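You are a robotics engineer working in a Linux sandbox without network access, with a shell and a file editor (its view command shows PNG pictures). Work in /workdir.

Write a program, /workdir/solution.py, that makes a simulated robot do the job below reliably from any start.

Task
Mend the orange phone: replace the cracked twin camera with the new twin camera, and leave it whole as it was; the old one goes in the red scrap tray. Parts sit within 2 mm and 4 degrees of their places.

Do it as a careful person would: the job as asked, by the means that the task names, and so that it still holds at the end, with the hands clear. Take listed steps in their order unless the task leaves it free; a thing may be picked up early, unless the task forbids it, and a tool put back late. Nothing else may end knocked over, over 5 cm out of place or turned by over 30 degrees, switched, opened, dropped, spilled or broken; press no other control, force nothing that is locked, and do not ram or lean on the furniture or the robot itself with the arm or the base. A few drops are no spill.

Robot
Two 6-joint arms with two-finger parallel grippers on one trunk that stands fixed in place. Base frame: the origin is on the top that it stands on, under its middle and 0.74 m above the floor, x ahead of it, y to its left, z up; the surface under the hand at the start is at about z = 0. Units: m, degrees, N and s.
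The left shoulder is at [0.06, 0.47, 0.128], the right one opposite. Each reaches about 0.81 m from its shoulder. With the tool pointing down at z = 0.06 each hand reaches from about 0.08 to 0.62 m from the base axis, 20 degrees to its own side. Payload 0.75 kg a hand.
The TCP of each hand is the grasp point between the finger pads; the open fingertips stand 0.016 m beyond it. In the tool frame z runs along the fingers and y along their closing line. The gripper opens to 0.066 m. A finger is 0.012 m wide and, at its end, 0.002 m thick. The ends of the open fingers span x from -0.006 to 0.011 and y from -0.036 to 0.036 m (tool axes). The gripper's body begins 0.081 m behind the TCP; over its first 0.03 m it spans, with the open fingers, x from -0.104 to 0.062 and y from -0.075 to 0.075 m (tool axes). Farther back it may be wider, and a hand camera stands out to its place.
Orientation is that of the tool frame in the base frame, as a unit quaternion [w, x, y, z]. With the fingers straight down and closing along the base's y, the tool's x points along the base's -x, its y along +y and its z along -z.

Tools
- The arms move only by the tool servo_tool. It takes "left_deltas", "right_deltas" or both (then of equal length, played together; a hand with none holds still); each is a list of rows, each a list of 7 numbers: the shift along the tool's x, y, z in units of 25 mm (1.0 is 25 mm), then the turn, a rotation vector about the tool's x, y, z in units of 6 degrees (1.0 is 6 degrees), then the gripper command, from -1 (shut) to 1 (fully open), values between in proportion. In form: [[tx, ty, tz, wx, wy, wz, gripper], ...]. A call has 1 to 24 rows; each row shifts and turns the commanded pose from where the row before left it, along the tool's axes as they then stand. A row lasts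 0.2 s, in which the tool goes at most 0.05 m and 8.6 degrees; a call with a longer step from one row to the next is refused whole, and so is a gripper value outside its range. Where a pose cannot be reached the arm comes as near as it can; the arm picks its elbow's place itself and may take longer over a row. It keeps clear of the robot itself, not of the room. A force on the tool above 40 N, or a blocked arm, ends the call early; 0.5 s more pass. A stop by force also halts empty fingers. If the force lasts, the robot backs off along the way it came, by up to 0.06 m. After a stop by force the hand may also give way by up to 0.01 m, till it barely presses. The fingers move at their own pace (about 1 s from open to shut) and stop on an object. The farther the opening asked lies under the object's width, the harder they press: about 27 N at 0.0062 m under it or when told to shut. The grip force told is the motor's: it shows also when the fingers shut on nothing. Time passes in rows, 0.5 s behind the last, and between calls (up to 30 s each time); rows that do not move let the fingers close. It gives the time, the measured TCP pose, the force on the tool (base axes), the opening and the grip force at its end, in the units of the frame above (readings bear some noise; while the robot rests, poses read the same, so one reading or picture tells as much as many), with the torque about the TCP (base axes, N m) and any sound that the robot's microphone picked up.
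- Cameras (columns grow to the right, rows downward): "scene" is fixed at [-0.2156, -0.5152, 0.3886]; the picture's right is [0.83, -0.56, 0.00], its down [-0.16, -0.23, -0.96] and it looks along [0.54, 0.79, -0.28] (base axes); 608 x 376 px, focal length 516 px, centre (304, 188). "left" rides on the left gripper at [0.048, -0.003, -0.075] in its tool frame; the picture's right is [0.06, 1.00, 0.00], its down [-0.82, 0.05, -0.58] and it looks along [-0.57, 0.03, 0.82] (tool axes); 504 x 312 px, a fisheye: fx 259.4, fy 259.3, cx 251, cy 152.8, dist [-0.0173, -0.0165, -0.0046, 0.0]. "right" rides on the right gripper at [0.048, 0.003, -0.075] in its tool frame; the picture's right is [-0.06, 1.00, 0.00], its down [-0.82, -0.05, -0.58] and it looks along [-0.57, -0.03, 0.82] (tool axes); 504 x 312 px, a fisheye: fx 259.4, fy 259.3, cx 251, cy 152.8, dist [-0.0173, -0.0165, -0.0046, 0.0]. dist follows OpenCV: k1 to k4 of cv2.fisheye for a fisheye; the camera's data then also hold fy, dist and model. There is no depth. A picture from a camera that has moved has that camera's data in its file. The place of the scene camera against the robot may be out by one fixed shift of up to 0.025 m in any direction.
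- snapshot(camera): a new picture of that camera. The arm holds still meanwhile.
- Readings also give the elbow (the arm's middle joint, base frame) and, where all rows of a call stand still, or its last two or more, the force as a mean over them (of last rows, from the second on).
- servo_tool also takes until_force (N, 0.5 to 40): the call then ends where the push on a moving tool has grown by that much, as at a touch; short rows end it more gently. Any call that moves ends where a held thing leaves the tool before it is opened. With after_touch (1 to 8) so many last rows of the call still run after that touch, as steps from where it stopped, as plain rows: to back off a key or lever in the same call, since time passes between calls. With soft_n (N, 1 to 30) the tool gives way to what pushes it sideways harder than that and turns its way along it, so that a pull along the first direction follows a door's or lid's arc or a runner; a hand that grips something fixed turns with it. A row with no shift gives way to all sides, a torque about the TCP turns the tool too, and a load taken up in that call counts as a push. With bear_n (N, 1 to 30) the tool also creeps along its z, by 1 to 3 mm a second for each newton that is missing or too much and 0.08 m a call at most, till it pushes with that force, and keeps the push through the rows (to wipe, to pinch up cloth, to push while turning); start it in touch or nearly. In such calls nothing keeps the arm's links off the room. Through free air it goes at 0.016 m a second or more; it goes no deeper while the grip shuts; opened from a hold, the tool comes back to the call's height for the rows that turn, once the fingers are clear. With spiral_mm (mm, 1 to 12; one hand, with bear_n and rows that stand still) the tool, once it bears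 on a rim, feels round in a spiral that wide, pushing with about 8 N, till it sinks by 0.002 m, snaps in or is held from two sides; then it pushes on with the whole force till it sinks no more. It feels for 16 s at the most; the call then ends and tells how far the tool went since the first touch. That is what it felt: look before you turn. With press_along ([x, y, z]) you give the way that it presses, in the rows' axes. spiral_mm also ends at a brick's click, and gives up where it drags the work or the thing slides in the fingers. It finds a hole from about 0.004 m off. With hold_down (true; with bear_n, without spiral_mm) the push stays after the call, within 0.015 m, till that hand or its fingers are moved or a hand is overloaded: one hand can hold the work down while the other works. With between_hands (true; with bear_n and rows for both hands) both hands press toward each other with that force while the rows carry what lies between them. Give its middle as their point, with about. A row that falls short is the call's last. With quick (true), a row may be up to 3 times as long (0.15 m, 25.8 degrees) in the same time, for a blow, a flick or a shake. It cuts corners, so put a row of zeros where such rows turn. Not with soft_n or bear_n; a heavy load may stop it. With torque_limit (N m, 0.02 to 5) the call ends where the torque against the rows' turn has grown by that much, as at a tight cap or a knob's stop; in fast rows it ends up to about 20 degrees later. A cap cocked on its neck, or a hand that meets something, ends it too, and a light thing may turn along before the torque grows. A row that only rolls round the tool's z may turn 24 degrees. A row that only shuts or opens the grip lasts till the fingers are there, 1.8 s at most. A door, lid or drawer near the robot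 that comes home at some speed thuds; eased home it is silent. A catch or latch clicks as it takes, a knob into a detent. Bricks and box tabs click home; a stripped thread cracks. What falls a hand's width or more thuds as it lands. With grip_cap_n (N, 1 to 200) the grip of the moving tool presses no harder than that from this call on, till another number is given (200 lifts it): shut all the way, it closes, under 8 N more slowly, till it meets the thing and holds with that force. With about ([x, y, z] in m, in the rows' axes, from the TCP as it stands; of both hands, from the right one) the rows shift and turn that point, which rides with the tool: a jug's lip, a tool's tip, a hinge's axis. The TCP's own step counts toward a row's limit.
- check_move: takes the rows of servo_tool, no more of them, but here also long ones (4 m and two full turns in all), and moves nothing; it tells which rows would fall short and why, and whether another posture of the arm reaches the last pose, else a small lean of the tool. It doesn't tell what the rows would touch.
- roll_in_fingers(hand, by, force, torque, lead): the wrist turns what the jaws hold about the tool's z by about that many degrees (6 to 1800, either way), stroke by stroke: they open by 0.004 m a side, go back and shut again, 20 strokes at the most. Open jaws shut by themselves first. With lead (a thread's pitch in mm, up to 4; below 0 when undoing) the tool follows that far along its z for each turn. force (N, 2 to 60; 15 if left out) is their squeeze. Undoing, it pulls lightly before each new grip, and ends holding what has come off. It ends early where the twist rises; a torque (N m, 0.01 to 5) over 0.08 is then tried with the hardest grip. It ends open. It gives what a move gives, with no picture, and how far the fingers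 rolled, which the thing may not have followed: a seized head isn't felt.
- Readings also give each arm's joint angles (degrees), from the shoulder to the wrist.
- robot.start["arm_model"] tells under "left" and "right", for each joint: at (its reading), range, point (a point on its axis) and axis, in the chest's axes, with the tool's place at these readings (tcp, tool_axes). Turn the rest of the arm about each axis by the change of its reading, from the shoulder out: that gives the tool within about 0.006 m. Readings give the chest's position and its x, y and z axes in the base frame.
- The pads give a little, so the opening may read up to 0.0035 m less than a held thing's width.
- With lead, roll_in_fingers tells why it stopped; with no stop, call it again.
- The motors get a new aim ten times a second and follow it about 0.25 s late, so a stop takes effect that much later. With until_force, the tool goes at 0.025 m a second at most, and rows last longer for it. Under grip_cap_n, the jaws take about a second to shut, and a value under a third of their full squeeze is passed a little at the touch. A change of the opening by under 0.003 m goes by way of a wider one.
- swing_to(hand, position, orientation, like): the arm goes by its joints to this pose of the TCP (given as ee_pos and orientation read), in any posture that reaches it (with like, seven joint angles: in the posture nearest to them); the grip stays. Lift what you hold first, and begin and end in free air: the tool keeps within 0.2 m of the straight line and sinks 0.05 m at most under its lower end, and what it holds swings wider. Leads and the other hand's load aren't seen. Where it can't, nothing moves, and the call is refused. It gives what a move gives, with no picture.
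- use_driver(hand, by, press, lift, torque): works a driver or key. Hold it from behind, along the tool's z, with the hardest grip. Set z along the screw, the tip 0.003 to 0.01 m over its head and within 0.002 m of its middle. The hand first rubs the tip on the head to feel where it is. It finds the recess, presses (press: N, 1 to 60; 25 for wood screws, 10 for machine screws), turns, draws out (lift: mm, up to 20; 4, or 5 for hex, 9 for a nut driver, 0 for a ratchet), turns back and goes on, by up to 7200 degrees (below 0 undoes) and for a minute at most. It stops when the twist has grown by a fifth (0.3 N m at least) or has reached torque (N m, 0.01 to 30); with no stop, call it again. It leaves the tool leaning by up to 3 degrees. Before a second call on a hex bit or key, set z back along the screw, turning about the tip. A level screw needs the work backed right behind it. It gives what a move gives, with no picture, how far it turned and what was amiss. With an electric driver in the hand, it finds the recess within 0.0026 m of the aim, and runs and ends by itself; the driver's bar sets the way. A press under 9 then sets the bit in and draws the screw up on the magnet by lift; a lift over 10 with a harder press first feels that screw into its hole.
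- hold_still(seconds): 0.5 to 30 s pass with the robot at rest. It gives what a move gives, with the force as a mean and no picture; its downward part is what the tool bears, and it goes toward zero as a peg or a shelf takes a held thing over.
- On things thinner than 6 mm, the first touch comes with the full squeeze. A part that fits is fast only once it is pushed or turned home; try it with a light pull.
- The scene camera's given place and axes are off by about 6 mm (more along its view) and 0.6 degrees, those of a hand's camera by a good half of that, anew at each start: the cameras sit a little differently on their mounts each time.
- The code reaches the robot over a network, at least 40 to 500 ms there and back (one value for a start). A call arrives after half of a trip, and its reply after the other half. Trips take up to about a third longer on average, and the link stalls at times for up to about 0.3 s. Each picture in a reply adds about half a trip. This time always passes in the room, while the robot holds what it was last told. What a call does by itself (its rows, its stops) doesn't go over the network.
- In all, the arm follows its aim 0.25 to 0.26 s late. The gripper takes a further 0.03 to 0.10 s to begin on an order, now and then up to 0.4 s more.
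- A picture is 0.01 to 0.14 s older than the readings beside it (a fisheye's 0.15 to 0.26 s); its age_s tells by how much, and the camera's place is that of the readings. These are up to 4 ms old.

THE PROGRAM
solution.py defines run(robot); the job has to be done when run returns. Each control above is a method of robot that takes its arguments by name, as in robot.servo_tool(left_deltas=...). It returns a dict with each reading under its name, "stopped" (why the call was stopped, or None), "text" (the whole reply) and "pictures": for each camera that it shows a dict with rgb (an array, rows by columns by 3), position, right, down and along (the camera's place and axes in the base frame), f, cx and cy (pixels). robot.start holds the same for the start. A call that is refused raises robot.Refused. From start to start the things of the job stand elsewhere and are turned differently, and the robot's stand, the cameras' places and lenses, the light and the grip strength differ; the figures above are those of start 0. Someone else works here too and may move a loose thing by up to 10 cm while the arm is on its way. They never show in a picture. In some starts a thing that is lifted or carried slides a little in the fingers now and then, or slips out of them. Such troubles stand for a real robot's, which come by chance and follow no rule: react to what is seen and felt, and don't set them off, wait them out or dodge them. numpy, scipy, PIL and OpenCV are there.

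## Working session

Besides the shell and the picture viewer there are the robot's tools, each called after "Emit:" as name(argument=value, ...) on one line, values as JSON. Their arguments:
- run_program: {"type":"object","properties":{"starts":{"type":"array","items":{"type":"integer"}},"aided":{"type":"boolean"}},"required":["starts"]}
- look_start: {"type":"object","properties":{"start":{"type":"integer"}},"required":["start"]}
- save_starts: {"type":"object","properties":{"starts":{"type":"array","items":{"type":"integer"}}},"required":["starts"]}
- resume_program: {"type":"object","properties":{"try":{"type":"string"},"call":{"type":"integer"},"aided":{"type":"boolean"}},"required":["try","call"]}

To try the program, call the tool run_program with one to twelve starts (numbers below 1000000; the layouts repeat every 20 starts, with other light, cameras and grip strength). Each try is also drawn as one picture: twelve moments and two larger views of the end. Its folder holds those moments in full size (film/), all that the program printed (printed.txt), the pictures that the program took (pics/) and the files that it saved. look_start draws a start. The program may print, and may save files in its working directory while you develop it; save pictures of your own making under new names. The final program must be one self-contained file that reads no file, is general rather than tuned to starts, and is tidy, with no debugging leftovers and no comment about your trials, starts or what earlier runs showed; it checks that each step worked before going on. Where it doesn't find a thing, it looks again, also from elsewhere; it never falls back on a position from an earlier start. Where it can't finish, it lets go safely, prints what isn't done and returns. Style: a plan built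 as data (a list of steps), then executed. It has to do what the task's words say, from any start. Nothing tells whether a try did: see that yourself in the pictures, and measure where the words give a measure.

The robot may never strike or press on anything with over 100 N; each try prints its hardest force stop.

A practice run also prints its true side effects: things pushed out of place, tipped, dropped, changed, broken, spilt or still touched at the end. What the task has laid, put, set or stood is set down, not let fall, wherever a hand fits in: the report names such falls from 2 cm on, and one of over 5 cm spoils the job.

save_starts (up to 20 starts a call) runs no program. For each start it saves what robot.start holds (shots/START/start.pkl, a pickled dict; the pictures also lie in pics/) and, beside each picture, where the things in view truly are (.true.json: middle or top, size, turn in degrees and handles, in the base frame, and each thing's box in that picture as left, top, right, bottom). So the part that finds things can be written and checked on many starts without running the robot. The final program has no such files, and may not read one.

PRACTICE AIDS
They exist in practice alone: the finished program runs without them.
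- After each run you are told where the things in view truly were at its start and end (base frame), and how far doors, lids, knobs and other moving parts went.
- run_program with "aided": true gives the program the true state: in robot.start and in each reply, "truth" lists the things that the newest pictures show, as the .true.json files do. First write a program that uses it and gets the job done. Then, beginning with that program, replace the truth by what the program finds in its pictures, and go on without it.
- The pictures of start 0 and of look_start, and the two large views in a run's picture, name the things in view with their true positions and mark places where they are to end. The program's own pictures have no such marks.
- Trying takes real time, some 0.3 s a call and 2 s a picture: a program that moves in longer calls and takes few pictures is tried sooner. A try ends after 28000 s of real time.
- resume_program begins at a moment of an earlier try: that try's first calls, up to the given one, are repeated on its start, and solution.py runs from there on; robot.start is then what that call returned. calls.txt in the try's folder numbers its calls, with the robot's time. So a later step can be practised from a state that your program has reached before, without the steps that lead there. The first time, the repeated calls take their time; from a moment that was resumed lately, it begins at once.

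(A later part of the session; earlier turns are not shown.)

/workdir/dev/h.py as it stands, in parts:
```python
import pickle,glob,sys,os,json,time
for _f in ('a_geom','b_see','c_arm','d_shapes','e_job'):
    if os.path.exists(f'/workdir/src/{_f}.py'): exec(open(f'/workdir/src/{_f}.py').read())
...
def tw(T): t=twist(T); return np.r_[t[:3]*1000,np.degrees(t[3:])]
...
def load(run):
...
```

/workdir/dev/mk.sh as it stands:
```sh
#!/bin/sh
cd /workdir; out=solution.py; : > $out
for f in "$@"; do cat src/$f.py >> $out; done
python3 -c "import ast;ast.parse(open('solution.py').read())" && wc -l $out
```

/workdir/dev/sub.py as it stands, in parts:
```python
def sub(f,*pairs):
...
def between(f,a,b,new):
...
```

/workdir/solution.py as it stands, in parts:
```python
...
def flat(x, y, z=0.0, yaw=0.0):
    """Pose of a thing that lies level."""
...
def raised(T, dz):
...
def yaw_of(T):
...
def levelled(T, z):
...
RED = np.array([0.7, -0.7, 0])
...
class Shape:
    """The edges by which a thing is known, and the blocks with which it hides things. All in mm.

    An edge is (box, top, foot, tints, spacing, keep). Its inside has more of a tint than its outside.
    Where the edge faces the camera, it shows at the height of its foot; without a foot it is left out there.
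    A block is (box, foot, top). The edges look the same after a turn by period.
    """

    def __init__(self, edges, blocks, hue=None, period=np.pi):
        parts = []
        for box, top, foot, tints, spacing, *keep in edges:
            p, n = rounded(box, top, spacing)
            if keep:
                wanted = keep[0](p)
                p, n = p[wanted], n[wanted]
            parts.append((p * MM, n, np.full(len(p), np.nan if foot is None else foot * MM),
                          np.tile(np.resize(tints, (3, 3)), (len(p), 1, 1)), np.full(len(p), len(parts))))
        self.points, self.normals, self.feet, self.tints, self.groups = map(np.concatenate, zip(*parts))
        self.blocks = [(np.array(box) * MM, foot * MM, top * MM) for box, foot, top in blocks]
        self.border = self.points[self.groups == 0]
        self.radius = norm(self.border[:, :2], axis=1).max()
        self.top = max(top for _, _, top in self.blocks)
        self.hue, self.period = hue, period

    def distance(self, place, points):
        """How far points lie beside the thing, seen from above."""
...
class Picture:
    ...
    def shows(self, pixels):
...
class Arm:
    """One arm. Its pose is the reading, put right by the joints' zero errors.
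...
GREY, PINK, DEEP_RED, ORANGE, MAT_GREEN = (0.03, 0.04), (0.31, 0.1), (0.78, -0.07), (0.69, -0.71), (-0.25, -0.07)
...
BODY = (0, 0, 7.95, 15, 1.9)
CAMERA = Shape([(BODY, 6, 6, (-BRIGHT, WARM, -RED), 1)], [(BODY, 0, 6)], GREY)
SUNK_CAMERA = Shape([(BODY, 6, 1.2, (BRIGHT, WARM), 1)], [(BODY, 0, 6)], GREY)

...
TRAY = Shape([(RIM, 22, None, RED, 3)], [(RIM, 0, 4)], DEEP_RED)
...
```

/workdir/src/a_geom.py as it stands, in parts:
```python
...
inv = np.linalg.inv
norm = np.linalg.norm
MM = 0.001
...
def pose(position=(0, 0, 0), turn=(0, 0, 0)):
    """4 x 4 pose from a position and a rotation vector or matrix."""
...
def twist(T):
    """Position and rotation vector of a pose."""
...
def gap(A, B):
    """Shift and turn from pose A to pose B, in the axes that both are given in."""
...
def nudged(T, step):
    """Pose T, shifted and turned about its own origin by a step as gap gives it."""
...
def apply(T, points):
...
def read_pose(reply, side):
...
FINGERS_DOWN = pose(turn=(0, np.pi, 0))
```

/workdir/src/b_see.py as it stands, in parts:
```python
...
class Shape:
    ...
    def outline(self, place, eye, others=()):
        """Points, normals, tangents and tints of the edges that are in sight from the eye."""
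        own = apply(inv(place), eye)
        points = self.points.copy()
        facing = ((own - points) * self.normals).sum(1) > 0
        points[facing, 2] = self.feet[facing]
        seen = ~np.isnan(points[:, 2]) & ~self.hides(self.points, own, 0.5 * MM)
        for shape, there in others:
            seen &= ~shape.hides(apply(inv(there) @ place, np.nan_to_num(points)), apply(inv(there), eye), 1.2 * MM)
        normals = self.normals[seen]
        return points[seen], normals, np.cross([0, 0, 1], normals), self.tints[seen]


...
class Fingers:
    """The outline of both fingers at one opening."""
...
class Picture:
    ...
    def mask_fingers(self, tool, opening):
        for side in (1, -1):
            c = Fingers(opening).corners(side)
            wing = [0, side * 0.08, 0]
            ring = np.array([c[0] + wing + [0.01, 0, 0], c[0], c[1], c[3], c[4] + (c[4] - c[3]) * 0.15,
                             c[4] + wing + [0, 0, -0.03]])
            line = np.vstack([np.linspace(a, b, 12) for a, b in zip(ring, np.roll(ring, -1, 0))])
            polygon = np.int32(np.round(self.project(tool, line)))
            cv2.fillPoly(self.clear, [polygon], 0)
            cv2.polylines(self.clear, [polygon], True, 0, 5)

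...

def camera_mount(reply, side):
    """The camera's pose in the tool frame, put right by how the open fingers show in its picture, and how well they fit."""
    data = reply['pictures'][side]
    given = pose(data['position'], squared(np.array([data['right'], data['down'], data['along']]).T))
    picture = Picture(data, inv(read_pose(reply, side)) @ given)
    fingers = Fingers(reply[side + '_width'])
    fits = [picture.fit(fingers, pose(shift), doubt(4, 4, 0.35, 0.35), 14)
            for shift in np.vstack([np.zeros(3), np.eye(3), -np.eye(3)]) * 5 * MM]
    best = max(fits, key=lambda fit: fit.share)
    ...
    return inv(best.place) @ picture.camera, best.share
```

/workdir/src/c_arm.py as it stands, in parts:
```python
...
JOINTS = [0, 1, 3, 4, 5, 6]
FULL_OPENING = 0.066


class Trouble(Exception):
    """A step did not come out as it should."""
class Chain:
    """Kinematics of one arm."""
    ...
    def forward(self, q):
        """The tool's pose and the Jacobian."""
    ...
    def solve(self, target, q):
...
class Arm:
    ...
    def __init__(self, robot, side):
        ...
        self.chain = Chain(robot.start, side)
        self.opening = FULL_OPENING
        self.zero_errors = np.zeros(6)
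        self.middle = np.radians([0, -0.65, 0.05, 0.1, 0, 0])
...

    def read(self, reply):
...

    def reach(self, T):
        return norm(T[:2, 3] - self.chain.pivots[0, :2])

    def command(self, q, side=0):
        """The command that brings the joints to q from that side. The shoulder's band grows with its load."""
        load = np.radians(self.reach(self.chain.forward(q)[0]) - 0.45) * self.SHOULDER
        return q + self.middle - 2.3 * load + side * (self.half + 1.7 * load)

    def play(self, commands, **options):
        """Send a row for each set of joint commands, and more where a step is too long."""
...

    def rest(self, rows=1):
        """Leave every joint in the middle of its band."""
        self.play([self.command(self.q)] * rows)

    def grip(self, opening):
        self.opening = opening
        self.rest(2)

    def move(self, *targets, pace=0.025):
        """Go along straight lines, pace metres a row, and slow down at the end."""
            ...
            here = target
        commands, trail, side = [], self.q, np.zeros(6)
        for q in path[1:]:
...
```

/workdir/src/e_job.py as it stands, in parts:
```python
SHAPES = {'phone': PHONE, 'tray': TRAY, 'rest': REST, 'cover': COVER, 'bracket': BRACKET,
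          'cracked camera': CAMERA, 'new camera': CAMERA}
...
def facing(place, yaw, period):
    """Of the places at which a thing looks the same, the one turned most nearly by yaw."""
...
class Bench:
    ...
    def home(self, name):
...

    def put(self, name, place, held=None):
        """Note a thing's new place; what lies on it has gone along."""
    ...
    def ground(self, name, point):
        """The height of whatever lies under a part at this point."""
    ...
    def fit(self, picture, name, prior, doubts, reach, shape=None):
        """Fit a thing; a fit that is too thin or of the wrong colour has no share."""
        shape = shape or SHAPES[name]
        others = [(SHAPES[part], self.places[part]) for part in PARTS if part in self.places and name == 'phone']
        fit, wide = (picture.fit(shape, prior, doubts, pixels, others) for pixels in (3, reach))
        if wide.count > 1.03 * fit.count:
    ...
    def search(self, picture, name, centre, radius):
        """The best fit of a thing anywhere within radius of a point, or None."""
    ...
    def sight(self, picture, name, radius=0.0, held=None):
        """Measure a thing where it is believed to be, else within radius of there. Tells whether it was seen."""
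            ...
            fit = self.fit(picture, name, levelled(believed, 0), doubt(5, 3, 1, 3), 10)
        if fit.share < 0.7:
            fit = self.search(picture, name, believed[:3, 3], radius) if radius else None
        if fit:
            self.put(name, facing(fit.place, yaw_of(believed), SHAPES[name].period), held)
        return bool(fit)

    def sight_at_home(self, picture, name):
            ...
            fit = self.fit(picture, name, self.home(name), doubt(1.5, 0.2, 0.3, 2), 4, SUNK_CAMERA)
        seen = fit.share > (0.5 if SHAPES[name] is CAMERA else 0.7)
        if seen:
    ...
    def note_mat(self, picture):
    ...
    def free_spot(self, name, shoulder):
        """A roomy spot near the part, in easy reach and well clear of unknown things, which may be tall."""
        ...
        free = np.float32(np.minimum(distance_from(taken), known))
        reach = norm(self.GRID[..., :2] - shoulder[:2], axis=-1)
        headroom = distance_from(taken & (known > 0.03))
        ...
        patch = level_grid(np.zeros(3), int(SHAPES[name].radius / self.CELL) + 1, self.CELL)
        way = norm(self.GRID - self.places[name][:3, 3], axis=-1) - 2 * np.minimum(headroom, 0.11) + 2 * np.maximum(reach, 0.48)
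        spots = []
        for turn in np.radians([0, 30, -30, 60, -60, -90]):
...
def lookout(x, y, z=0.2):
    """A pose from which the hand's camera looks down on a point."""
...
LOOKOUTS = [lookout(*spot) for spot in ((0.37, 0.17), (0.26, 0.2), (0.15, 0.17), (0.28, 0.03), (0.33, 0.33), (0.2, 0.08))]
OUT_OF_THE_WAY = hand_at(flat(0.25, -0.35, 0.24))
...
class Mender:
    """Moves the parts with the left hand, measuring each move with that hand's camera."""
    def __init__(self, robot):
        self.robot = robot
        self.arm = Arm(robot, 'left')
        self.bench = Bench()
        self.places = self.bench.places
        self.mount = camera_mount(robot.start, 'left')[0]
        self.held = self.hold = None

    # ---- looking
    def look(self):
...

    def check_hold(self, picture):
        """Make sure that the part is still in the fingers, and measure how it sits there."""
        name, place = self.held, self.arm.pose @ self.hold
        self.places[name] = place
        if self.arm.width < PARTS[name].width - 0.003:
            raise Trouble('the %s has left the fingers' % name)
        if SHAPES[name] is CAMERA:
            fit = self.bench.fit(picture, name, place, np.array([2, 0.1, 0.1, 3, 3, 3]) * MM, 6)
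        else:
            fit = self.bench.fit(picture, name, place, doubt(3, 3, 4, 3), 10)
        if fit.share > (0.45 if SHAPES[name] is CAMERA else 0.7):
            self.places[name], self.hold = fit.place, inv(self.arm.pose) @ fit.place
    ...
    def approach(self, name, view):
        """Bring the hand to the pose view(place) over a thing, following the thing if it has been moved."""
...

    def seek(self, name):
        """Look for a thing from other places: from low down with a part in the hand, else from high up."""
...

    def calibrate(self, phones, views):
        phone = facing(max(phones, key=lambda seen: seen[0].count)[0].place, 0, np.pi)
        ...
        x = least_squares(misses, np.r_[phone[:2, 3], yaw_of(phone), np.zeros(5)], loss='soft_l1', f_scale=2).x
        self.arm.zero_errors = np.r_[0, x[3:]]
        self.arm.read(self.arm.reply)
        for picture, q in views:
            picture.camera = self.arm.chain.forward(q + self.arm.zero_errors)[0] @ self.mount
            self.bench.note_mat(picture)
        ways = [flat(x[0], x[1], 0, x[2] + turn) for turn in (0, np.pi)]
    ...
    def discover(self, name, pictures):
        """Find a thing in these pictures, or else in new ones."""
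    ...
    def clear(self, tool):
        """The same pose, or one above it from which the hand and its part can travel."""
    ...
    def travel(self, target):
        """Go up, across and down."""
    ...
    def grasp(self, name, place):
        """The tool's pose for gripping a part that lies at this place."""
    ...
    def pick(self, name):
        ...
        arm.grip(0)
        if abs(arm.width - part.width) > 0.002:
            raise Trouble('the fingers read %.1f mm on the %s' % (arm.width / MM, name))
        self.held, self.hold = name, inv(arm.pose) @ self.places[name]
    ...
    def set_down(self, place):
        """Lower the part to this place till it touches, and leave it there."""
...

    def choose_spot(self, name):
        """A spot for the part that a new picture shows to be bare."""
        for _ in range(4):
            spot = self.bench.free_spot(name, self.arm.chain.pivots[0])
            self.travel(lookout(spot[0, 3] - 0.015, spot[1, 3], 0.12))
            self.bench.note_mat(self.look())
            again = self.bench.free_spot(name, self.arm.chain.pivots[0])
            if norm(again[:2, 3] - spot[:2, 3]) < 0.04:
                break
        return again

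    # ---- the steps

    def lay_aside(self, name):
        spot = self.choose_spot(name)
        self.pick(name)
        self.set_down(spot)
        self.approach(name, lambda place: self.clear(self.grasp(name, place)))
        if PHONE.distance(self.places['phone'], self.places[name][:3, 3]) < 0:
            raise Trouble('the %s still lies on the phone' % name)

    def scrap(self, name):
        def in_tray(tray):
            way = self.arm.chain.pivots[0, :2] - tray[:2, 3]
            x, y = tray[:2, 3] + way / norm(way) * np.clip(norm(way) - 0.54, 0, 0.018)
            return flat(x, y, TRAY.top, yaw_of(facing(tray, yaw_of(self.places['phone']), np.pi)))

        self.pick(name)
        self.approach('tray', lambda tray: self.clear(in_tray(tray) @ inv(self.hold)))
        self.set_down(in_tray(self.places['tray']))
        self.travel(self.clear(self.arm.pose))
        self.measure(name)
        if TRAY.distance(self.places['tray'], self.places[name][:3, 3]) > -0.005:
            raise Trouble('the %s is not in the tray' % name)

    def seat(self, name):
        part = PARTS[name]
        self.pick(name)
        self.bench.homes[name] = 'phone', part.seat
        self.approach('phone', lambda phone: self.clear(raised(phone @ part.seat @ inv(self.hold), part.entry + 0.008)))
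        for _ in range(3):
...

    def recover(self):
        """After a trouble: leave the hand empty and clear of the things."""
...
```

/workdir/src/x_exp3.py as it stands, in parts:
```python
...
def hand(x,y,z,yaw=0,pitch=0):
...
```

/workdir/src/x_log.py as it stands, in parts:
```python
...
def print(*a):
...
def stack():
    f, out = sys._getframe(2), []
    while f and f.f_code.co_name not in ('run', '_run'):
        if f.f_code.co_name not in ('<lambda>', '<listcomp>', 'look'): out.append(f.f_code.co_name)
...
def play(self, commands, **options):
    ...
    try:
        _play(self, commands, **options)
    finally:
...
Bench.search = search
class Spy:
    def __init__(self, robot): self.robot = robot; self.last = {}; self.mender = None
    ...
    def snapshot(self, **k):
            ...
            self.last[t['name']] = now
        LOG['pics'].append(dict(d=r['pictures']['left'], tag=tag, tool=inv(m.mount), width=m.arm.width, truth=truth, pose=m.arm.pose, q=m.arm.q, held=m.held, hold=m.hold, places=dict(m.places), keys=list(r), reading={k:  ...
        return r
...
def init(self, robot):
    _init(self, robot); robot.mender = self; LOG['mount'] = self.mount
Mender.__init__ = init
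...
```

```bash
cd /workdir; cut -c1-900 runs/014_start0/printed.txt | head -14; cat > dev/t1.py <<'E'
exec(open('/workdir/dev/h.py').read())
L=load('013_start18'); ch=Chain(L['start'],'left')
q0=ch.zero.copy()
def sol(T):
    q=q0.copy(); A=ch.forward(q)[0]
    for s in np.linspace(0,1,12): q=ch.solve(nudged(A,gap(A,T)*s),q)
    return q
def elbow(q):
    T=np.eye(4)
    for k in range(2):
        R=Rotation.from_rotvec(ch.axes[k]*(q[k]-ch.zero[k])).as_matrix(); T=T@pose(ch.pivots[k]-R@ch.pivots[k],R)
    return apply(T,ch.pivots[2])
for p in [(0.025,0.2446,0.162),(0.0243,0.238,0.015),(0.06,0.24,0.03),(0.2,0.3,0.03),(0.2,0.3,0.07),(0.15,0.3,0.07),(0.15,0.33,0.07)]:
    q=sol(pose(p)@FINGERS_DOWN); print(p,'reach %.0f'%(1000*norm(np.array(p[:2])-[.06,.47])),np.degrees(q),elbow(q)*1000)
for v in LOOKOUTS:
    q=sol(v); print(v[:3,3]*1000,np.degrees(q),elbow(q)*1000)
for d in sorted(glob.glob('runs/013_*')):
    L=pickle.load(open(d+'/log.pkl','rb')); Q=np.array([c['q'] for c in L['calls']]); E=np.array([elbow(q) for q in Q]); print(d,np.degrees(Q.min(0)),np.degrees(Q.max(0)),E.min(0)*1000,E.max(0)*1000)
E
python3 dev/t1.py
```

```text
check | stopped: None | every row is in reach ... every row is in reach | pos [0] w None ['stopped', 'text', 'every row is in reach', 'truth', 'pictures']
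aim [347.9 102.2  42.4] pos [0.3497, 0.0995, 0.0498]
shut | stopped: None |  ...  | pos [349.3 100.5  47.1] w 0.0339 ['stopped', 'text', 'time_s', 'truth', 'pictures']
pull | stopped: None |  ... heard: pop | pos [348.2 101.9 120.3] w 0.0339 ['stopped', 'text', 'time_s', 'heard', 'truth', 'pictures']
still | stopped: None |  ...  | pos [348.5 101.8 121.4] w 0.0339 ['stopped', 'text', 'time_s', 'truth', 'pictures']
up 30 | stopped: None |  ...  | pos [349.9 102.  150.3] w 0.0657 ['stopped', 'text', 'time_s', 'truth', 'pictures']
far | stopped: None |  ...  | pos [467.9 100.5 172.6] w 0.0657 ['stopped', 'text', 'time_s', 'truth', 'pictures']
still | stopped: None |  ...  | pos [468.1 100.6 172.7] w 0.0657 ['stopped', 'text', 'time_s', 'truth', 'pictures']
back 150 | stopped: None |  ...  | pos [319.2 102.2 160.2] w 0.0657 ['stopped', 'text', 'time_s', 'truth', 'pictures']
back 150 | stopped: None |  ...  | pos [169.2 101.  160.2] w 0.0657 ['stopped', 'text', 'time_s', 'truth', 'pictures']
check | stopped: None | left hand would fall short: row 1 (row 1: the arm is stretched; short by 0.053 m and 0.0 degrees; no clear posture reaches the last pose from here; it does with the tool turned by [-22.0, -20.0, 0.0] degrees about the base axes) ... left hand would fall short: row 1 (row 1: the arm is stretched; short by 0.053 m and 0.0 degrees; no clear posture reaches the last pose from here; it does with the tool turned by [-22.0, -20.0, 0.0] degrees about the base axes) | pos [0] w None ['stopped', 'text', 'truth', 'pictures']
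aside | stopped: stopped in row 10 (left hand): the arm was blocked (upper arm on something outside); the commanded pose is now the measured one |  ... stops so far: 1
stopped in row 10 (left hand): the arm was blocked (upper arm on something outside); the commanded pose is now the measured one | pos [ 25.2 244.6 162. ] w 0.0657 ['stopped', 'text', 'time_s', 'the left upper arm leant on something, up to 29 N', 'stops so far', 'stopped in row 10 (left hand)', 'truth', 'pictures']
down | stopped: stopped in row 18 (left hand): the force on the tool passed its limit at 56 N (the readings are from after the stop); the commanded pose is now the measured one |  ... stops so far: 2, the hardest at 56 N
(0.025, 0.2446, 0.162) reach 228 [ 98.76 -23.43 126.     0.04  77.42  98.71] [ 69.73 534.02 427.09]
(0.0243, 0.238, 0.015) reach 235 [ 98.68  -5.88 142.44   0.06  43.43  98.6 ] [ 55.58 441.93 432.67]
(0.06, 0.24, 0.03) reach 230 [ 89.94  -9.33 142.17   0.06  47.16  89.86] [ 59.89 459.99 433.83]
(0.2, 0.3, 0.03) reach 220 [ 50.49 -11.11 144.     0.04  47.14  50.42] [ 60.26 469.64 434.  ]
(0.2, 0.3, 0.07) reach 220 [ 50.49 -17.18 139.99   0.04  57.23  50.43] [ 39.67 494.6  432.35]
(0.15, 0.3, 0.07) reach 192 [ 62.05 -23.05 144.76   0.04  58.32  61.99] [ 30.49 525.5  427.5 ]
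(0.15, 0.33, 0.07) reach 166 [ 57.21 -29.02 148.92   0.04  60.13  57.15] [  9.26 548.68 419.37]
[377.71 170.   213.58] [ 37.85  27.43  56.02  13.11 112.1   41.09] [210.76 352.88 367.01]
[267.71 200.   213.58] [ 44.35   5.3   88.55  14.1  100.46  45.14] [122.08 409.28 421.38]
[157.71 170.   213.58] [61.01 -2.86 98.5  17.49 94.19 60.75] [ 81.44 431.18 430.75]
[287.71  30.   213.58] [ 56.06  41.63  31.24  18.67 117.37  63.17] [196.04 267.83 312.84]
[337.71 330.   213.58] [ 22.03   2.85  91.65   7.61 104.07  22.63] [128.85 442.19 424.82]
[207.71  80.   213.58] [ 61.    17.29  71.88  17.74 100.36  62.71] [130.69 342.38 396.9 ]
runs/013_start13 [31.32 -2.91 41.71 -0.81 50.97 29.44] [ 71.46  51.47 116.83  17.76 111.88  71.9 ] [ 81.25 224.73 268.42] [220.75 431.35 430.78]
runs/013_start14 [17.88 -5.72 56.09 -1.14 47.72 16.62] [ 67.48  34.54 132.48  17.03 111.85  67.47] [ 71.54 280.76 341.51] [210.94 455.82 432.59]
runs/013_start15 [31.77 -3.07 41.84 -0.78 51.07 30.  ] [ 72.41  51.18 116.35  17.82 112.05 106.39] [ 80.95 224.84 269.82] [220.99 432.16 430.91]
runs/013_start16 [27.14 -2.83 37.53 -0.49 51.12 26.35] [ 66.16  52.1  122.13  17.24 112.15  71.44] [ 81.39 227.48 265.46] [219.47 430.98 430.73]
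runs/013_start17 [25.61 -2.9  55.87 -1.37 48.97 24.71] [ 75.79  43.76 125.56  18.53 112.13  77.1 ] [ 77.66 246.69 303.64] [217.27 435.11 430.78]
runs/013_start18 [22.92 -8.21 55.76 -0.48 46.15  5.54] [ 78.71  34.48 135.    18.48 112.26  73.08] [ 66.67 283.74 341.73] [211.61 456.52 433.58]
runs/013_start19 [29.98 -9.38 56.17 -1.   45.4   5.55] [ 64.48  44.28 137.02  17.15 112.02  64.36] [ 66.36 244.89 301.35] [214.11 462.68 433.84]
runs/013_start27 [ 35.57 -14.33  55.99  -1.65  45.67  33.43] [ 78.96  44.33 139.87  18.91 112.32  78.63] [ 50.76 226.61 301.12] [211.33 483.95 433.98]
```

View /workdir/runs/014_start0/film.png

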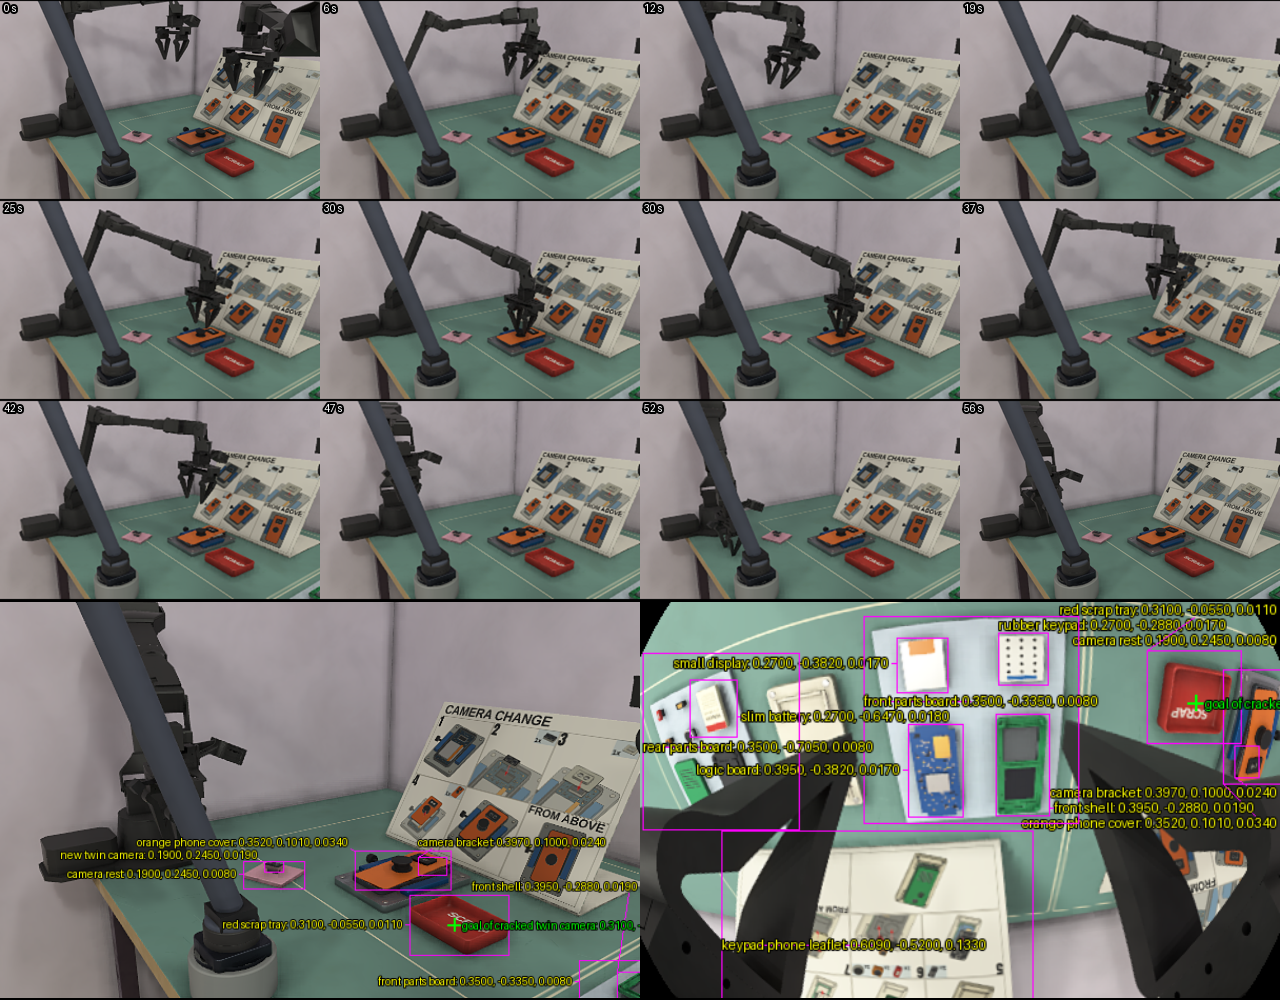

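```bash
cd /workdir; rm -rf old/src2; cp -r src old/src2; cat dev/sub.py; cat > dev/ed1.py <<'E'
exec(open('dev/sub.py').read())
sub('b_see',
('''        """Points, normals, tangents and tints of the edges that are in sight from the eye."""''',
 '''        """Points, normals, tangents and tints of the edges in sight. others: shapes and their places on this thing."""'''),
('''apply(inv(there) @ place, np.nan_to_num(points)), apply(inv(there), eye), 1.2 * MM)''','''apply(inv(there), np.nan_to_num(points)), apply(inv(there), own), 1.2 * MM)'''),
('''def camera_mount(reply, side):
    """The camera's pose in the tool frame, put right by how the open fingers show in its picture, and how well they fit."""
    data = reply['pictures'][side]
''','''def camera_mount(data, tool, opening):
    """The camera's pose in the tool frame, put right by how the open fingers show in its picture, and how well they fit."""
'''),
('''inv(read_pose(reply, side)) @ given)''','''inv(tool) @ given)'''),
('''Fingers(reply[side + '_width'])''','''Fingers(opening)'''))
between('c_arm','''    def play(self''','''    def rest(self''','''    def play(self, commands):
        """Send a row for each set of joint commands, and more where a step is too long."""
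        aims = [self.aim]
        for q in commands:
            last = aims[-1]
            step = gap(last, self.chain.forward(q - self.zero_errors)[0])
            count = int(max(norm(step[:3]) / 0.045, norm(step[3:]) / 0.14)) + 1
            aims += [nudged(last, step * (k + 1) / count) for k in range(count)]
        for first in range(1, len(aims), MOST_ROWS):
            batch = aims[first:first + MOST_ROWS]
            rows = [(twist(inv(a) @ b) / ROW_UNITS).tolist() + [2 * self.opening / FULL_OPENING - 1]
                    for a, b in zip([self.aim] + batch, batch)]
            self.read(self.robot.servo_tool(**{self.side + '_deltas': rows}))
            self.sounds += ' ' + str(self.reply.get('heard') or '')
            self.aim = batch[-1]
            if self.reply['stopped']:
                self.aim = read_pose(self.reply, self.side)
                raise Trouble(self.reply['stopped'])

''')
between('c_arm','''    def move(self''','''        commands, trail, side''','''    def move(self, target, pace=0.025):
        """Go along a straight line, pace metres a row, and slow down at the end."""
        path, step = [self.q], gap(self.pose, target)
        count = int(max(norm(step[:3]) / pace, norm(step[3:]) / 0.11)) + 1
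        for share in np.r_[1:count, count - 0.4, count - 0.1, count] / count:
            path.append(self.chain.solve(nudged(self.pose, step * share), path[-1]))
        _, shoulder, elbow = np.degrees(path[-1][:3])
        if shoulder < -21 or elbow < 10 or norm(gap(self.chain.forward(path[-1])[0], target)) > MM:
            raise Trouble('a pose is out of reach')
''')
sub('c_arm',
('''FULL_OPENING = 0.066
''','''FULL_OPENING = 0.066
ROW_UNITS = np.repeat([0.025, np.radians(6)], 3)
MOST_ROWS = 24
'''),
('''    def rest(self, rows=1):
        """Leave every joint in the middle of its band."""
        self.play([self.command(self.q)] * rows)

    def grip(self, opening):
        self.opening = opening
        self.rest(2)
''','''    def grip(self, opening):
        """Move the fingers, with every joint in the middle of its band."""
        self.opening = opening
        self.play([self.command(self.q)] * 2)
'''),
('''    def reach(self, T):
        return norm(T[:2, 3] - self.chain.pivots[0, :2])

''',''),
('''        load = np.radians(self.reach(self.chain.forward(q)[0]) - 0.45) * self.SHOULDER''',
 '''        load = np.radians(norm(self.chain.forward(q)[0][:2, 3] - self.shoulder) - 0.45) * self.SHOULDER'''),
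('''        self.opening = FULL_OPENING
        self.zero''','''        self.shoulder = self.chain.pivots[0, :2]
        self.opening = FULL_OPENING
        self.zero'''))
E
grep -n "rest(\|\.reach(" src/e_job.py src/x_log.py; python3 dev/ed1.py; sed -n 60,135p src/c_arm.py
```

```text
def sub(f,*pairs):
    s=open(f).read()
    for a,b in pairs:
        assert s.count(a)==1,(f,a,s.count(a))
        s=s.replace(a,b)
    open(f,'w').write(s)
def between(f,a,b,new):
    s=open(f).read(); i=s.index(a); j=s.index(b,i) if b else len(s)
    open(f,'w').write(s[:i]+new+s[j:])
        self.zero_errors = np.zeros(6)
        self.middle = np.radians([0, -0.65, 0.05, 0.1, 0, 0])
        self.half = np.radians([0.15, 1.05, 0.38, 0.22, 0.2, 0.18])
        self.kick = np.radians([[0.15, 0.25, 0.2, 0.28, 0.25, 0.25]] * 2)
        self.sounds = ''
        self.read(robot.start)
        self.aim = read_pose(robot.start, side)

    def read(self, reply):
        self.reply = reply
        rough = np.radians(reply[self.side + '_joint angles'])[JOINTS]
        self.q = self.chain.solve(read_pose(reply, self.side), rough) + self.zero_errors
        self.pose = self.chain.forward(self.q)[0]
        self.width = reply[self.side + '_width']

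    def reach(self, T):
        return norm(T[:2, 3] - self.chain.pivots[0, :2])

    def command(self, q, side=0):
        """The command that brings the joints to q from that side. The shoulder's band grows with its load."""
        load = np.radians(self.reach(self.chain.forward(q)[0]) - 0.45) * self.SHOULDER
        return q + self.middle - 2.3 * load + side * (self.half + 1.7 * load)

    def play(self, commands, **options):
        """Send a row for each set of joint commands, and more where a step is too long."""
        rows = []
        for q in commands:
            step = gap(self.aim, self.chain.forward(q - self.zero_errors)[0])
            count = int(max(norm(step[:3]) / 0.045, norm(step[3:]) / 0.14)) + 1
            for _ in range(count):
                aim = nudged(self.aim, step / count)
                row = twist(inv(self.aim) @ aim) / np.repeat([0.025, np.radians(6)], 3)
                rows.append(row.tolist() + [2 * self.opening / FULL_OPENING - 1])
                self.aim = aim
        for first in range(0, len(rows), 24):
            self.read(self.robot.servo_tool(**{self.side + '_deltas': rows[first:first + 24]}, **options))
            self.sounds += ' ' + str(self.reply.get('heard') or '')
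            if self.reply['stopped'] or 'measured' in self.reply['text']:
                self.aim = read_pose(self.reply, self.side)
                raise Trouble('the arm stopped: ' + self.reply['text'].split('time_s')[0].strip())

    def rest(self, rows=1):
        """Leave every joint in the middle of its band."""
        self.play([self.command(self.q)] * rows)

    def grip(self, opening):
        self.opening = opening
        self.rest(2)

    def move(self, *targets, pace=0.025):
        """Go along straight lines, pace metres a row, and slow down at the end."""
        path, here = [self.q], self.pose
        for target in targets:
            step = gap(here, target)
            count = int(max(norm(step[:3]) / pace, norm(step[3:]) / 0.11)) + 1
            shares = np.arange(1, count + 1) / count
            if target is targets[-1]:
                shares = np.r_[shares[:-1], 1 - 0.4 / count, 1 - 0.1 / count, 1]
            for share in shares:
                path.append(self.chain.solve(nudged(here, step * share), path[-1]))
            here = target
        commands, trail, side = [], self.q, np.zeros(6)
        for q in path[1:]:
            going = np.abs(q - trail) > self.SCATTER
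            side, trail = np.where(going, np.sign(q - trail), side), np.where(going, q, trail)
            commands.append(self.command(q, side))
        self.play(commands)
        short = np.clip(path[-1] - self.q, -0.012, 0.012)
        self.middle = self.middle + 0.35 * short
        self.half = np.clip(self.half + 0.12 * side * short, np.radians(0.1), np.radians(2))

    def dip(self, depth, pace=0.0012):
        """Go down (or up) a few millimetres by the shoulder alone, which keeps the tool steadiest sideways."""
        turn = self.SHOULDER * -depth / self.chain.forward(self.q)[1][2, 1]
        count = int(abs(depth) / pace) + 1
        self.play([self.command(self.q + turn * k / count, np.sign(turn)) for k in range(count + 1)])Traceback (most recent call last):
  File "/workdir/dev/ed1.py", line 2, in <module>
    sub('b_see',
    ~~~^^^^^^^^^
    ('''        """Points, normals, tangents and tints of the edges that are in sight from the eye."""''',
    ^^^^^^^^^^^^^^^^^^^^^^^^^^^^^^^^^^^^^^^^^^^^^^^^^^^^^^^^^^^^^^^^^^^^^^^^^^^^^^^^^^^^^^^^^^^^^^^^^^^^^^
    ...<8 lines>...
    ('''inv(read_pose(reply, side)) @ given)''','''inv(tool) @ given)'''),
    ^^^^^^^^^^^^^^^^^^^^^^^^^^^^^^^^^^^^^^^^^^^^^^^^^^^^^^^^^^^^^^^^^^^^^^
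    ('''Fingers(reply[side + '_width'])''','''Fingers(opening)'''))
    ^^^^^^^^^^^^^^^^^^^^^^^^^^^^^^^^^^^^^^^^^^^^^^^^^^^^^^^^^^^^^^^
  File "<string>", line 2, in sub
FileNotFoundError: [Errno 2] No such file or directory: 'b_see'
```

```bash
cd /workdir; cat > dev/sub.py <<'E'
def _p(f): return f if '/' in f else '/workdir/src/%s.py' % f
def sub(f,*pairs):
    f=_p(f); s=open(f).read()
    for a,b in pairs:
        assert s.count(a)==1,(f,a,s.count(a))
        s=s.replace(a,b)
    open(f,'w').write(s)
def between(f,a,b,new):
    f=_p(f); s=open(f).read(); i=s.index(a); j=s.index(b,i) if b else len(s)
    open(f,'w').write(s[:i]+new+s[j:])
E
python3 dev/ed1.py; cat > dev/ed2.py <<'E'
exec(open('dev/sub.py').read())
sub('b_see',
('''    A block is (box, foot, top). The edges look the same after a turn by period.
''','''    A block is (box, foot, top). The edges look the same after a turn by period.
    Where the thing is expected, it counts as seen if more than the share enough of its edges is found.
'''),
('hue=None, period=np.pi):','hue=None, period=np.pi, enough=0.7):'),
('self.hue, self.period = hue, period','self.hue, self.period, self.enough = hue, period, enough'))
sub('d_shapes',
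('''-RED), 1)], [(BODY, 0, 6)], GREY)''','''-RED), 1)], [(BODY, 0, 6)], GREY, enough=0.45)'''),
('''WARM), 1)], [(BODY, 0, 6)], GREY)''','''WARM), 1)], [(BODY, 0, 6)], GREY, enough=0.45)'''))
sub('e_job',
('''        others = [(SHAPES[part], self.places[part]) for part in PARTS if part in self.places and name == 'phone']
''','''        others = [(SHAPES[part], inv(self.places[name]) @ self.places[part])
                  for part in PARTS if part in self.places and name == 'phone']
'''),
('''        if fit.share < 0.7:
            fit = self.search(picture, name, believed[:3, 3], radius) if radius else None
        if fit:
            self.put(name, facing(fit.place, yaw_of(believed), SHAPES[name].period), held)
        return bool(fit)
''','''        if fit.share < 0.7 and radius:
            fit = self.search(picture, name, believed[:3, 3], radius) or fit
        seen = fit.share > SHAPES[name].enough
        if seen:
            self.put(name, facing(fit.place, yaw_of(believed), SHAPES[name].period), held)
        return seen
'''),
('''fit.share > (0.5 if SHAPES[name] is CAMERA else 0.7)''','''fit.share > SHAPES[name].enough'''),
('''fit.share > (0.45 if SHAPES[name] is CAMERA else 0.7)''','''fit.share > SHAPES[name].enough'''),
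('''    def put(self, name''','''    def lies_free(self, name):
        border = apply(self.places[name], SHAPES[name].border)
        return all(SHAPES[other].distance(place, border).min() > 0 for other, place in self.places.items() if other != name)

    def in_tray(self, name):
        return TRAY.distance(self.places['tray'], self.places[name][:3, 3]) < -0.008

    def put(self, name'''),
('''norm(self.GRID[..., :2] - shoulder[:2], axis=-1)''','''norm(self.GRID[..., :2] - shoulder, axis=-1)'''),
('''        way = norm(self.GRID - self.places[name][:3, 3], axis=-1) - 2 * np.minimum(headroom, 0.11) + 2 * np.maximum(reach, 0.48)
''','''        way = (norm(self.GRID - self.places[name][:3, 3], axis=-1) - 2 * np.minimum(headroom, 0.11)
               + 2 * np.abs(reach - np.clip(reach, 0.29, 0.48)))
'''),
('''        self.mount = camera_mount(robot.start, 'left')[0]
        self.held = self.hold = None
''','''        self.mount = self.held = self.hold = None
'''),
('''        if self.arm.width < PARTS[name].width - 0.003:
            raise''','''        if not self.grips(name):
            raise'''),
('''    def check_hold(self, picture):
        """Make sure that the part is still in the fingers, and measure how it sits there."""''',
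'''    def grips(self, name):
        return abs(self.arm.width - PARTS[name].width) < 0.0022

    def check_hold(self, picture):
        """Make sure that the part is still in the fingers, and measure how far it has slid there."""'''),
('''np.array([2, 0.1, 0.1, 3, 3, 3]) * MM, 6)''','''np.array([0.3, 0.1, 1.5, 3, 3, 3]) * MM, 6)'''),
('''        if abs(arm.width - part.width) > 0.002:
            raise''','''        if not self.grips(name):
            self.places[name] = raised(self.places[name], 0.01)
            raise'''),
)
between('e_job','''    def seek(self''','''    def calibrate(self''','''    def locate(self, name):
        self.travel(self.clear(self.arm.pose))
        if not self.bench.sight(self.look(), name, 0.13):
            self.seek(name)

    def overlook(self, point):
        """A pose in easy reach for looking down on a point."""
        way = point[:2] - self.arm.shoulder
        return lookout(*(self.arm.shoulder + way / norm(way) * np.clip(norm(way), 0.27, 0.49)), 0.12)

    def seek(self, name):
        """Look for a thing from other places: from low down with a part in the hand, else from high up."""
        point = self.places[name][:3, 3]
        if self.held:
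            views = [pose((dx, dy, 0)) @ self.arm.pose for dx, dy in ((-0.06, 0.06), (0, 0.08), (-0.08, 0))]
        else:
            views = [self.overlook(point), self.overlook(point + [-0.07, 0.04, 0])] + LOOKOUTS
        for view in views:
            self.travel(view)
            if self.bench.sight(self.look(), name, 0.2, self.held):
                return
        if name in PARTS and norm(self.bench.home(name)[:2, 3] - point[:2]) < 0.04:
            self.places[name] = self.bench.home(name)
        raise Trouble('cannot find the ' + name)

    # ---- getting ready

    def make_room(self):
        other = Arm(self.robot, 'right')
        other.move(OUT_OF_THE_WAY)
        self.arm.read(other.reply)

    def check_camera(self):
        """Measure how the camera sits on the hand."""
        for view in LOOKOUTS:
            data = self.robot.snapshot(camera='left')['pictures']['left']
            self.mount, share = camera_mount(data, read_pose(self.arm.reply, 'left'), self.arm.width)
            if share > 0.6:
                return
            self.travel(view)
        raise Trouble('the fingers do not show in the picture')

    def survey(self):
        """Find the things, and learn the arm's zero errors from how the phone shows."""
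        views, phones = [], []
        for number, view in enumerate(LOOKOUTS):
            if number < 3 or not phones:
                self.travel(view)
                views.append((self.look(), self.arm.q))
                fit = self.bench.search(views[-1][0], 'phone', view[:3, 3], 0.25)
                phones += [(fit, *views[-1])] if fit else []
        if not phones:
            raise Trouble('cannot find the phone')
        self.calibrate(phones, views)
        for name in ('tray', 'rest'):
            self.places[name] = self.discover(name, [picture for picture, _ in views])
        self.places.update({name: self.bench.home(name) for name in PARTS})

''')
sub('e_job',
('''        self.arm.zero_errors = np.r_[0, x[3:]]
''','''        correction = np.r_[0, x[3:]]
        self.arm.zero_errors += correction
'''),
('''q + self.arm.zero_errors)[0] @ self.mount
            self.bench''','''q + correction)[0] @ self.mount
            self.bench'''))
between('e_job','''    def choose_spot(self''','''    def seat(self''','''    def choose_spot(self, name):
        """A spot for the part that a new picture shows to be bare."""
        spot = self.bench.free_spot(name, self.arm.shoulder)
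        for _ in range(4):
            self.travel(self.overlook(spot[:3, 3] - [0.015, 0, 0]))
            self.bench.note_mat(self.look())
            before, spot = spot, self.bench.free_spot(name, self.arm.shoulder)
            if norm(spot[:2, 3] - before[:2, 3]) < 0.04:
                break
        return spot

    def tray_spot(self, tray):
        """Where a camera goes in the tray. In a far tray it goes toward the arm, and the hand leans out."""
        way = np.r_[self.arm.shoulder - tray[:2, 3], 0]
        inward, shift = way / norm(way), np.clip(norm(way) - 0.54, 0, 0.018)
        lean = np.clip((norm(way) - shift - 0.575) / 0.18, 0, 0.6)
        x, y, _ = tray[:3, 3] + shift * inward
        spot = flat(x, y, TRAY.top + CAMERA.radius * lean, yaw_of(facing(tray, yaw_of(self.places['phone']), np.pi)))
        return nudged(spot, np.r_[0, 0, 0, np.cross([0, 0, lean], inward)])

    # ---- the steps

    def lay_aside(self, name):
        if not self.bench.lies_free(name):
            spot = self.choose_spot(name)
            self.pick(name)
            self.set_down(spot)
        self.locate(name)
        if not self.bench.lies_free(name):
            raise Trouble('the %s lies on something else' % name)

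    def scrap(self, name):
        if not self.bench.in_tray(name):
            self.pick(name)
            self.approach('tray', lambda tray: self.clear(self.tray_spot(tray) @ inv(self.hold)))
            self.set_down(self.tray_spot(self.places['tray']))
        self.locate(name)
        if not self.bench.in_tray(name):
            raise Trouble('the %s is not in the tray' % name)

''')
between('e_job','''    def recover(self''',None,'''    def recover(self, on_the_spot):
        """After a trouble, leave the hand empty and clear. A held part goes on the bare mat, or down where it is."""
        name = self.held
        if name:
            place = self.places[name] = self.arm.pose @ self.hold
            if self.grips(name):
                below = levelled(place, self.bench.ground(name, place[:3, 3]))
                self.set_down(below if on_the_spot else self.bench.free_spot(name, self.arm.shoulder))
            self.held = None
        self.arm.grip(max(self.arm.opening, min(self.arm.width + 0.01, FULL_OPENING)))
        self.arm.move(self.clear(self.arm.pose), pace=0.006)


PLAN = [
    ('move the right hand out of the way', Mender.make_room, ()),
    ('check the hand camera', Mender.check_camera, ()),
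    ('find the things', Mender.survey, ()),
    ('take the cover off', Mender.lay_aside, ('cover',)),
    ('take the bracket off', Mender.lay_aside, ('bracket',)),
    ('put the cracked camera in the scrap tray', Mender.scrap, ('cracked camera',)),
    ('put the new camera in', Mender.seat, ('new camera',)),
    ('put the bracket back', Mender.seat, ('bracket',)),
    ('put the cover back', Mender.seat, ('cover',)),
    ('clear the hand away', Mender.withdraw, ()),
]
ATTEMPTS = 6


def run(robot):
    mender = Mender(robot)

    def works(title, action, *arguments):
        try:
            action(mender, *arguments)
        except (Trouble, robot.Refused) as trouble:
            print('%s: %s' % (title, trouble))
            return False
        return True

    def done(title, action, arguments):
        for _ in range(ATTEMPTS):
            if works(title, action, *arguments):
                return True
            if not any(works('free the hand', Mender.recover, on_the_spot) for on_the_spot in (False, True, True)):
                break
        return False

    for number, step in enumerate(PLAN):
        if not done(*step):
            print('NOT DONE:', '; '.join(title for title, _, _ in PLAN[number:]))
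            return
        print('done:', step[0])
''')
sub('x_log',
('def play(self, commands, **options):','def play(self, commands):'),('_play(self, commands, **options)','_play(self, commands)'),
("tool=inv(m.mount),","tool=None if m.mount is None else inv(m.mount),"),
("; LOG['mount'] = self.mount",""),
("('run', '_run')","('run', '_run', 'works')"),
('class Spy:','''_cm = camera_mount
def camera_mount(*a):
    r = _cm(*a); say('    mount share %.2f' % r[1]); LOG['mount'] = r[0]; return r
class Spy:'''))
E
python3 dev/ed2.py; dev/mk.sh a_geom b_see c_arm d_shapes e_job x_log; python3 -m pyflakes solution.py 2>&1 | head; grep -n "pivots" src/e_job.py
```

```text
1184 solution.py
python3.13: No module named pyflakes
```

```bash
cd /workdir; python3 - <<'E'
exec(open('dev/sub.py').read())
sub('e_job',
('''        self.arm = Arm(robot, 'left')
''','''        self.arm, self.other = Arm(robot, 'left'), Arm(robot, 'right')
'''),
('''        other = Arm(self.robot, 'right')
        other.move(OUT_OF_THE_WAY)
        self.arm.read(other.reply)
''','''        self.other.move(OUT_OF_THE_WAY)
        self.arm.read(self.other.reply)
'''))
E
dev/mk.sh a_geom b_see c_arm d_shapes e_job x_log; cat > dev/t2.py <<'E'
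exec(open('/workdir/dev/h.py').read())
L=load('013_start18'); 
class R: start=L['start']
m=Mender(R); m.places['phone']=flat(.35,.1); m.held='cracked camera'; m.hold=inv(m.grasp(m.held,np.eye(4)))
ch=m.arm.chain
def sol(T):
    q=ch.zero.copy(); A=ch.forward(q)[0]
    for s in np.linspace(0,1,22): q=ch.solve(nudged(A,gap(A,T)*s),q)
    return np.degrees(q),norm(gap(ch.forward(q)[0],T))
for x,y in [(.31,-.055),(.335,-.06),(.36,-.1),(.38,-.14),(.33,-.16),(.43,-.06),(.25,-.14)]:
    t=m.tray_spot(flat(x,y)); T=m.clear(t@inv(m.hold)); print(x,y,'%.3f'%norm([x-.06,y-.47]),tw(t),*sol(T))
for p in [(.45,.1),(.5,.4),(.3,-.1),(.1,.3),(.0,.1),(.45,-.05),(0.2,0.4),(0.1,-0.05)]:
    T=m.overlook(np.array(p)); print(p,T[:3,3]*1000,*sol(T))
E
python3 dev/t2.py
```

```text
1183 solution.py
0.31 -0.055 0.581 [302.26 -38.75   4.     0.     0.     0.  ] [64.28 49.07 45.5   0.04 85.45 64.24] 4.824367063597162e-09
0.335 -0.06 0.597 [326.71 -44.02   4.38  -1.2   -0.62   0.  ] [62.33 52.95 38.05  0.04 87.68 62.29] 3.7079797454572947e-08
0.36 -0.1 0.644 [351.62 -84.07   8.64 -14.44  -7.6    0.  ] [61.99 49.58 45.28  0.11 68.85 61.92] 4.854044691381528e-09
0.38 -0.14 0.689 [ 371.64 -124.06   12.69  -27.05  -14.19    0.  ] [62.07 48.64 50.43  0.21 50.4  61.92] 1.9380663686867617e-09
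0.33 -0.16 0.685 [ 322.91 -143.46   12.38  -27.08  -11.61    0.  ] [66.54 48.57 50.24  0.21 51.75 66.4 ] 2.3104945887768997e-09
0.43 -0.06 0.646 [419.7  -45.24   8.85 -13.97  -9.75   0.  ] [54.85 49.56 45.42  0.11 68.01 54.78] 3.6725531458648363e-09
0.25 -0.14 0.639 [ 244.65 -122.81    8.17  -13.99   -4.36    0.  ] [72.43 49.71 44.83  0.11 70.83 72.36] 8.322316609310543e-09
(0.45, 0.1) [423.09 132.85 133.58] [ 38.    42.96  44.34  12.84 108.31  40.33] 1.6211141695599496e-09
(0.5, 0.4) [507.71 400.   133.58] [  7.73  35.16  58.25   2.75 106.45   8.  ] 1.1986490915591607e-10
(0.3, -0.1) [257.8   18.52 133.58] [59.47 36.02 56.76 17.32 97.38 60.13] 2.1934064221652906e-10
(0.1, 0.3) [129.56 207.3  133.58] [ 62.28  -7.74 119.69  18.05  78.27  56.94] 1.7155607119102398e-07
(0.0, 0.1) [  7.71 100.   133.58] [ 87.49   5.41 104.05  21.02  72.62  80.73] 5.561253581231929e-07
(0.45, -0.05) [361.62  78.11 133.58] [ 46.64  40.19  49.36  14.88 104.05  48.5 ] 5.993274138382968e-10
(0.2, 0.4) [309.07 349.28 133.58] [ 20.82  -0.02 110.89   7.    87.98  19.37] 1.2198808914754413e-08
(0.1, -0.05) [105.28 -18.45 133.58] [76.89 30.52 66.2  19.51 88.13 75.37] 1.1168686357228885e-10
```

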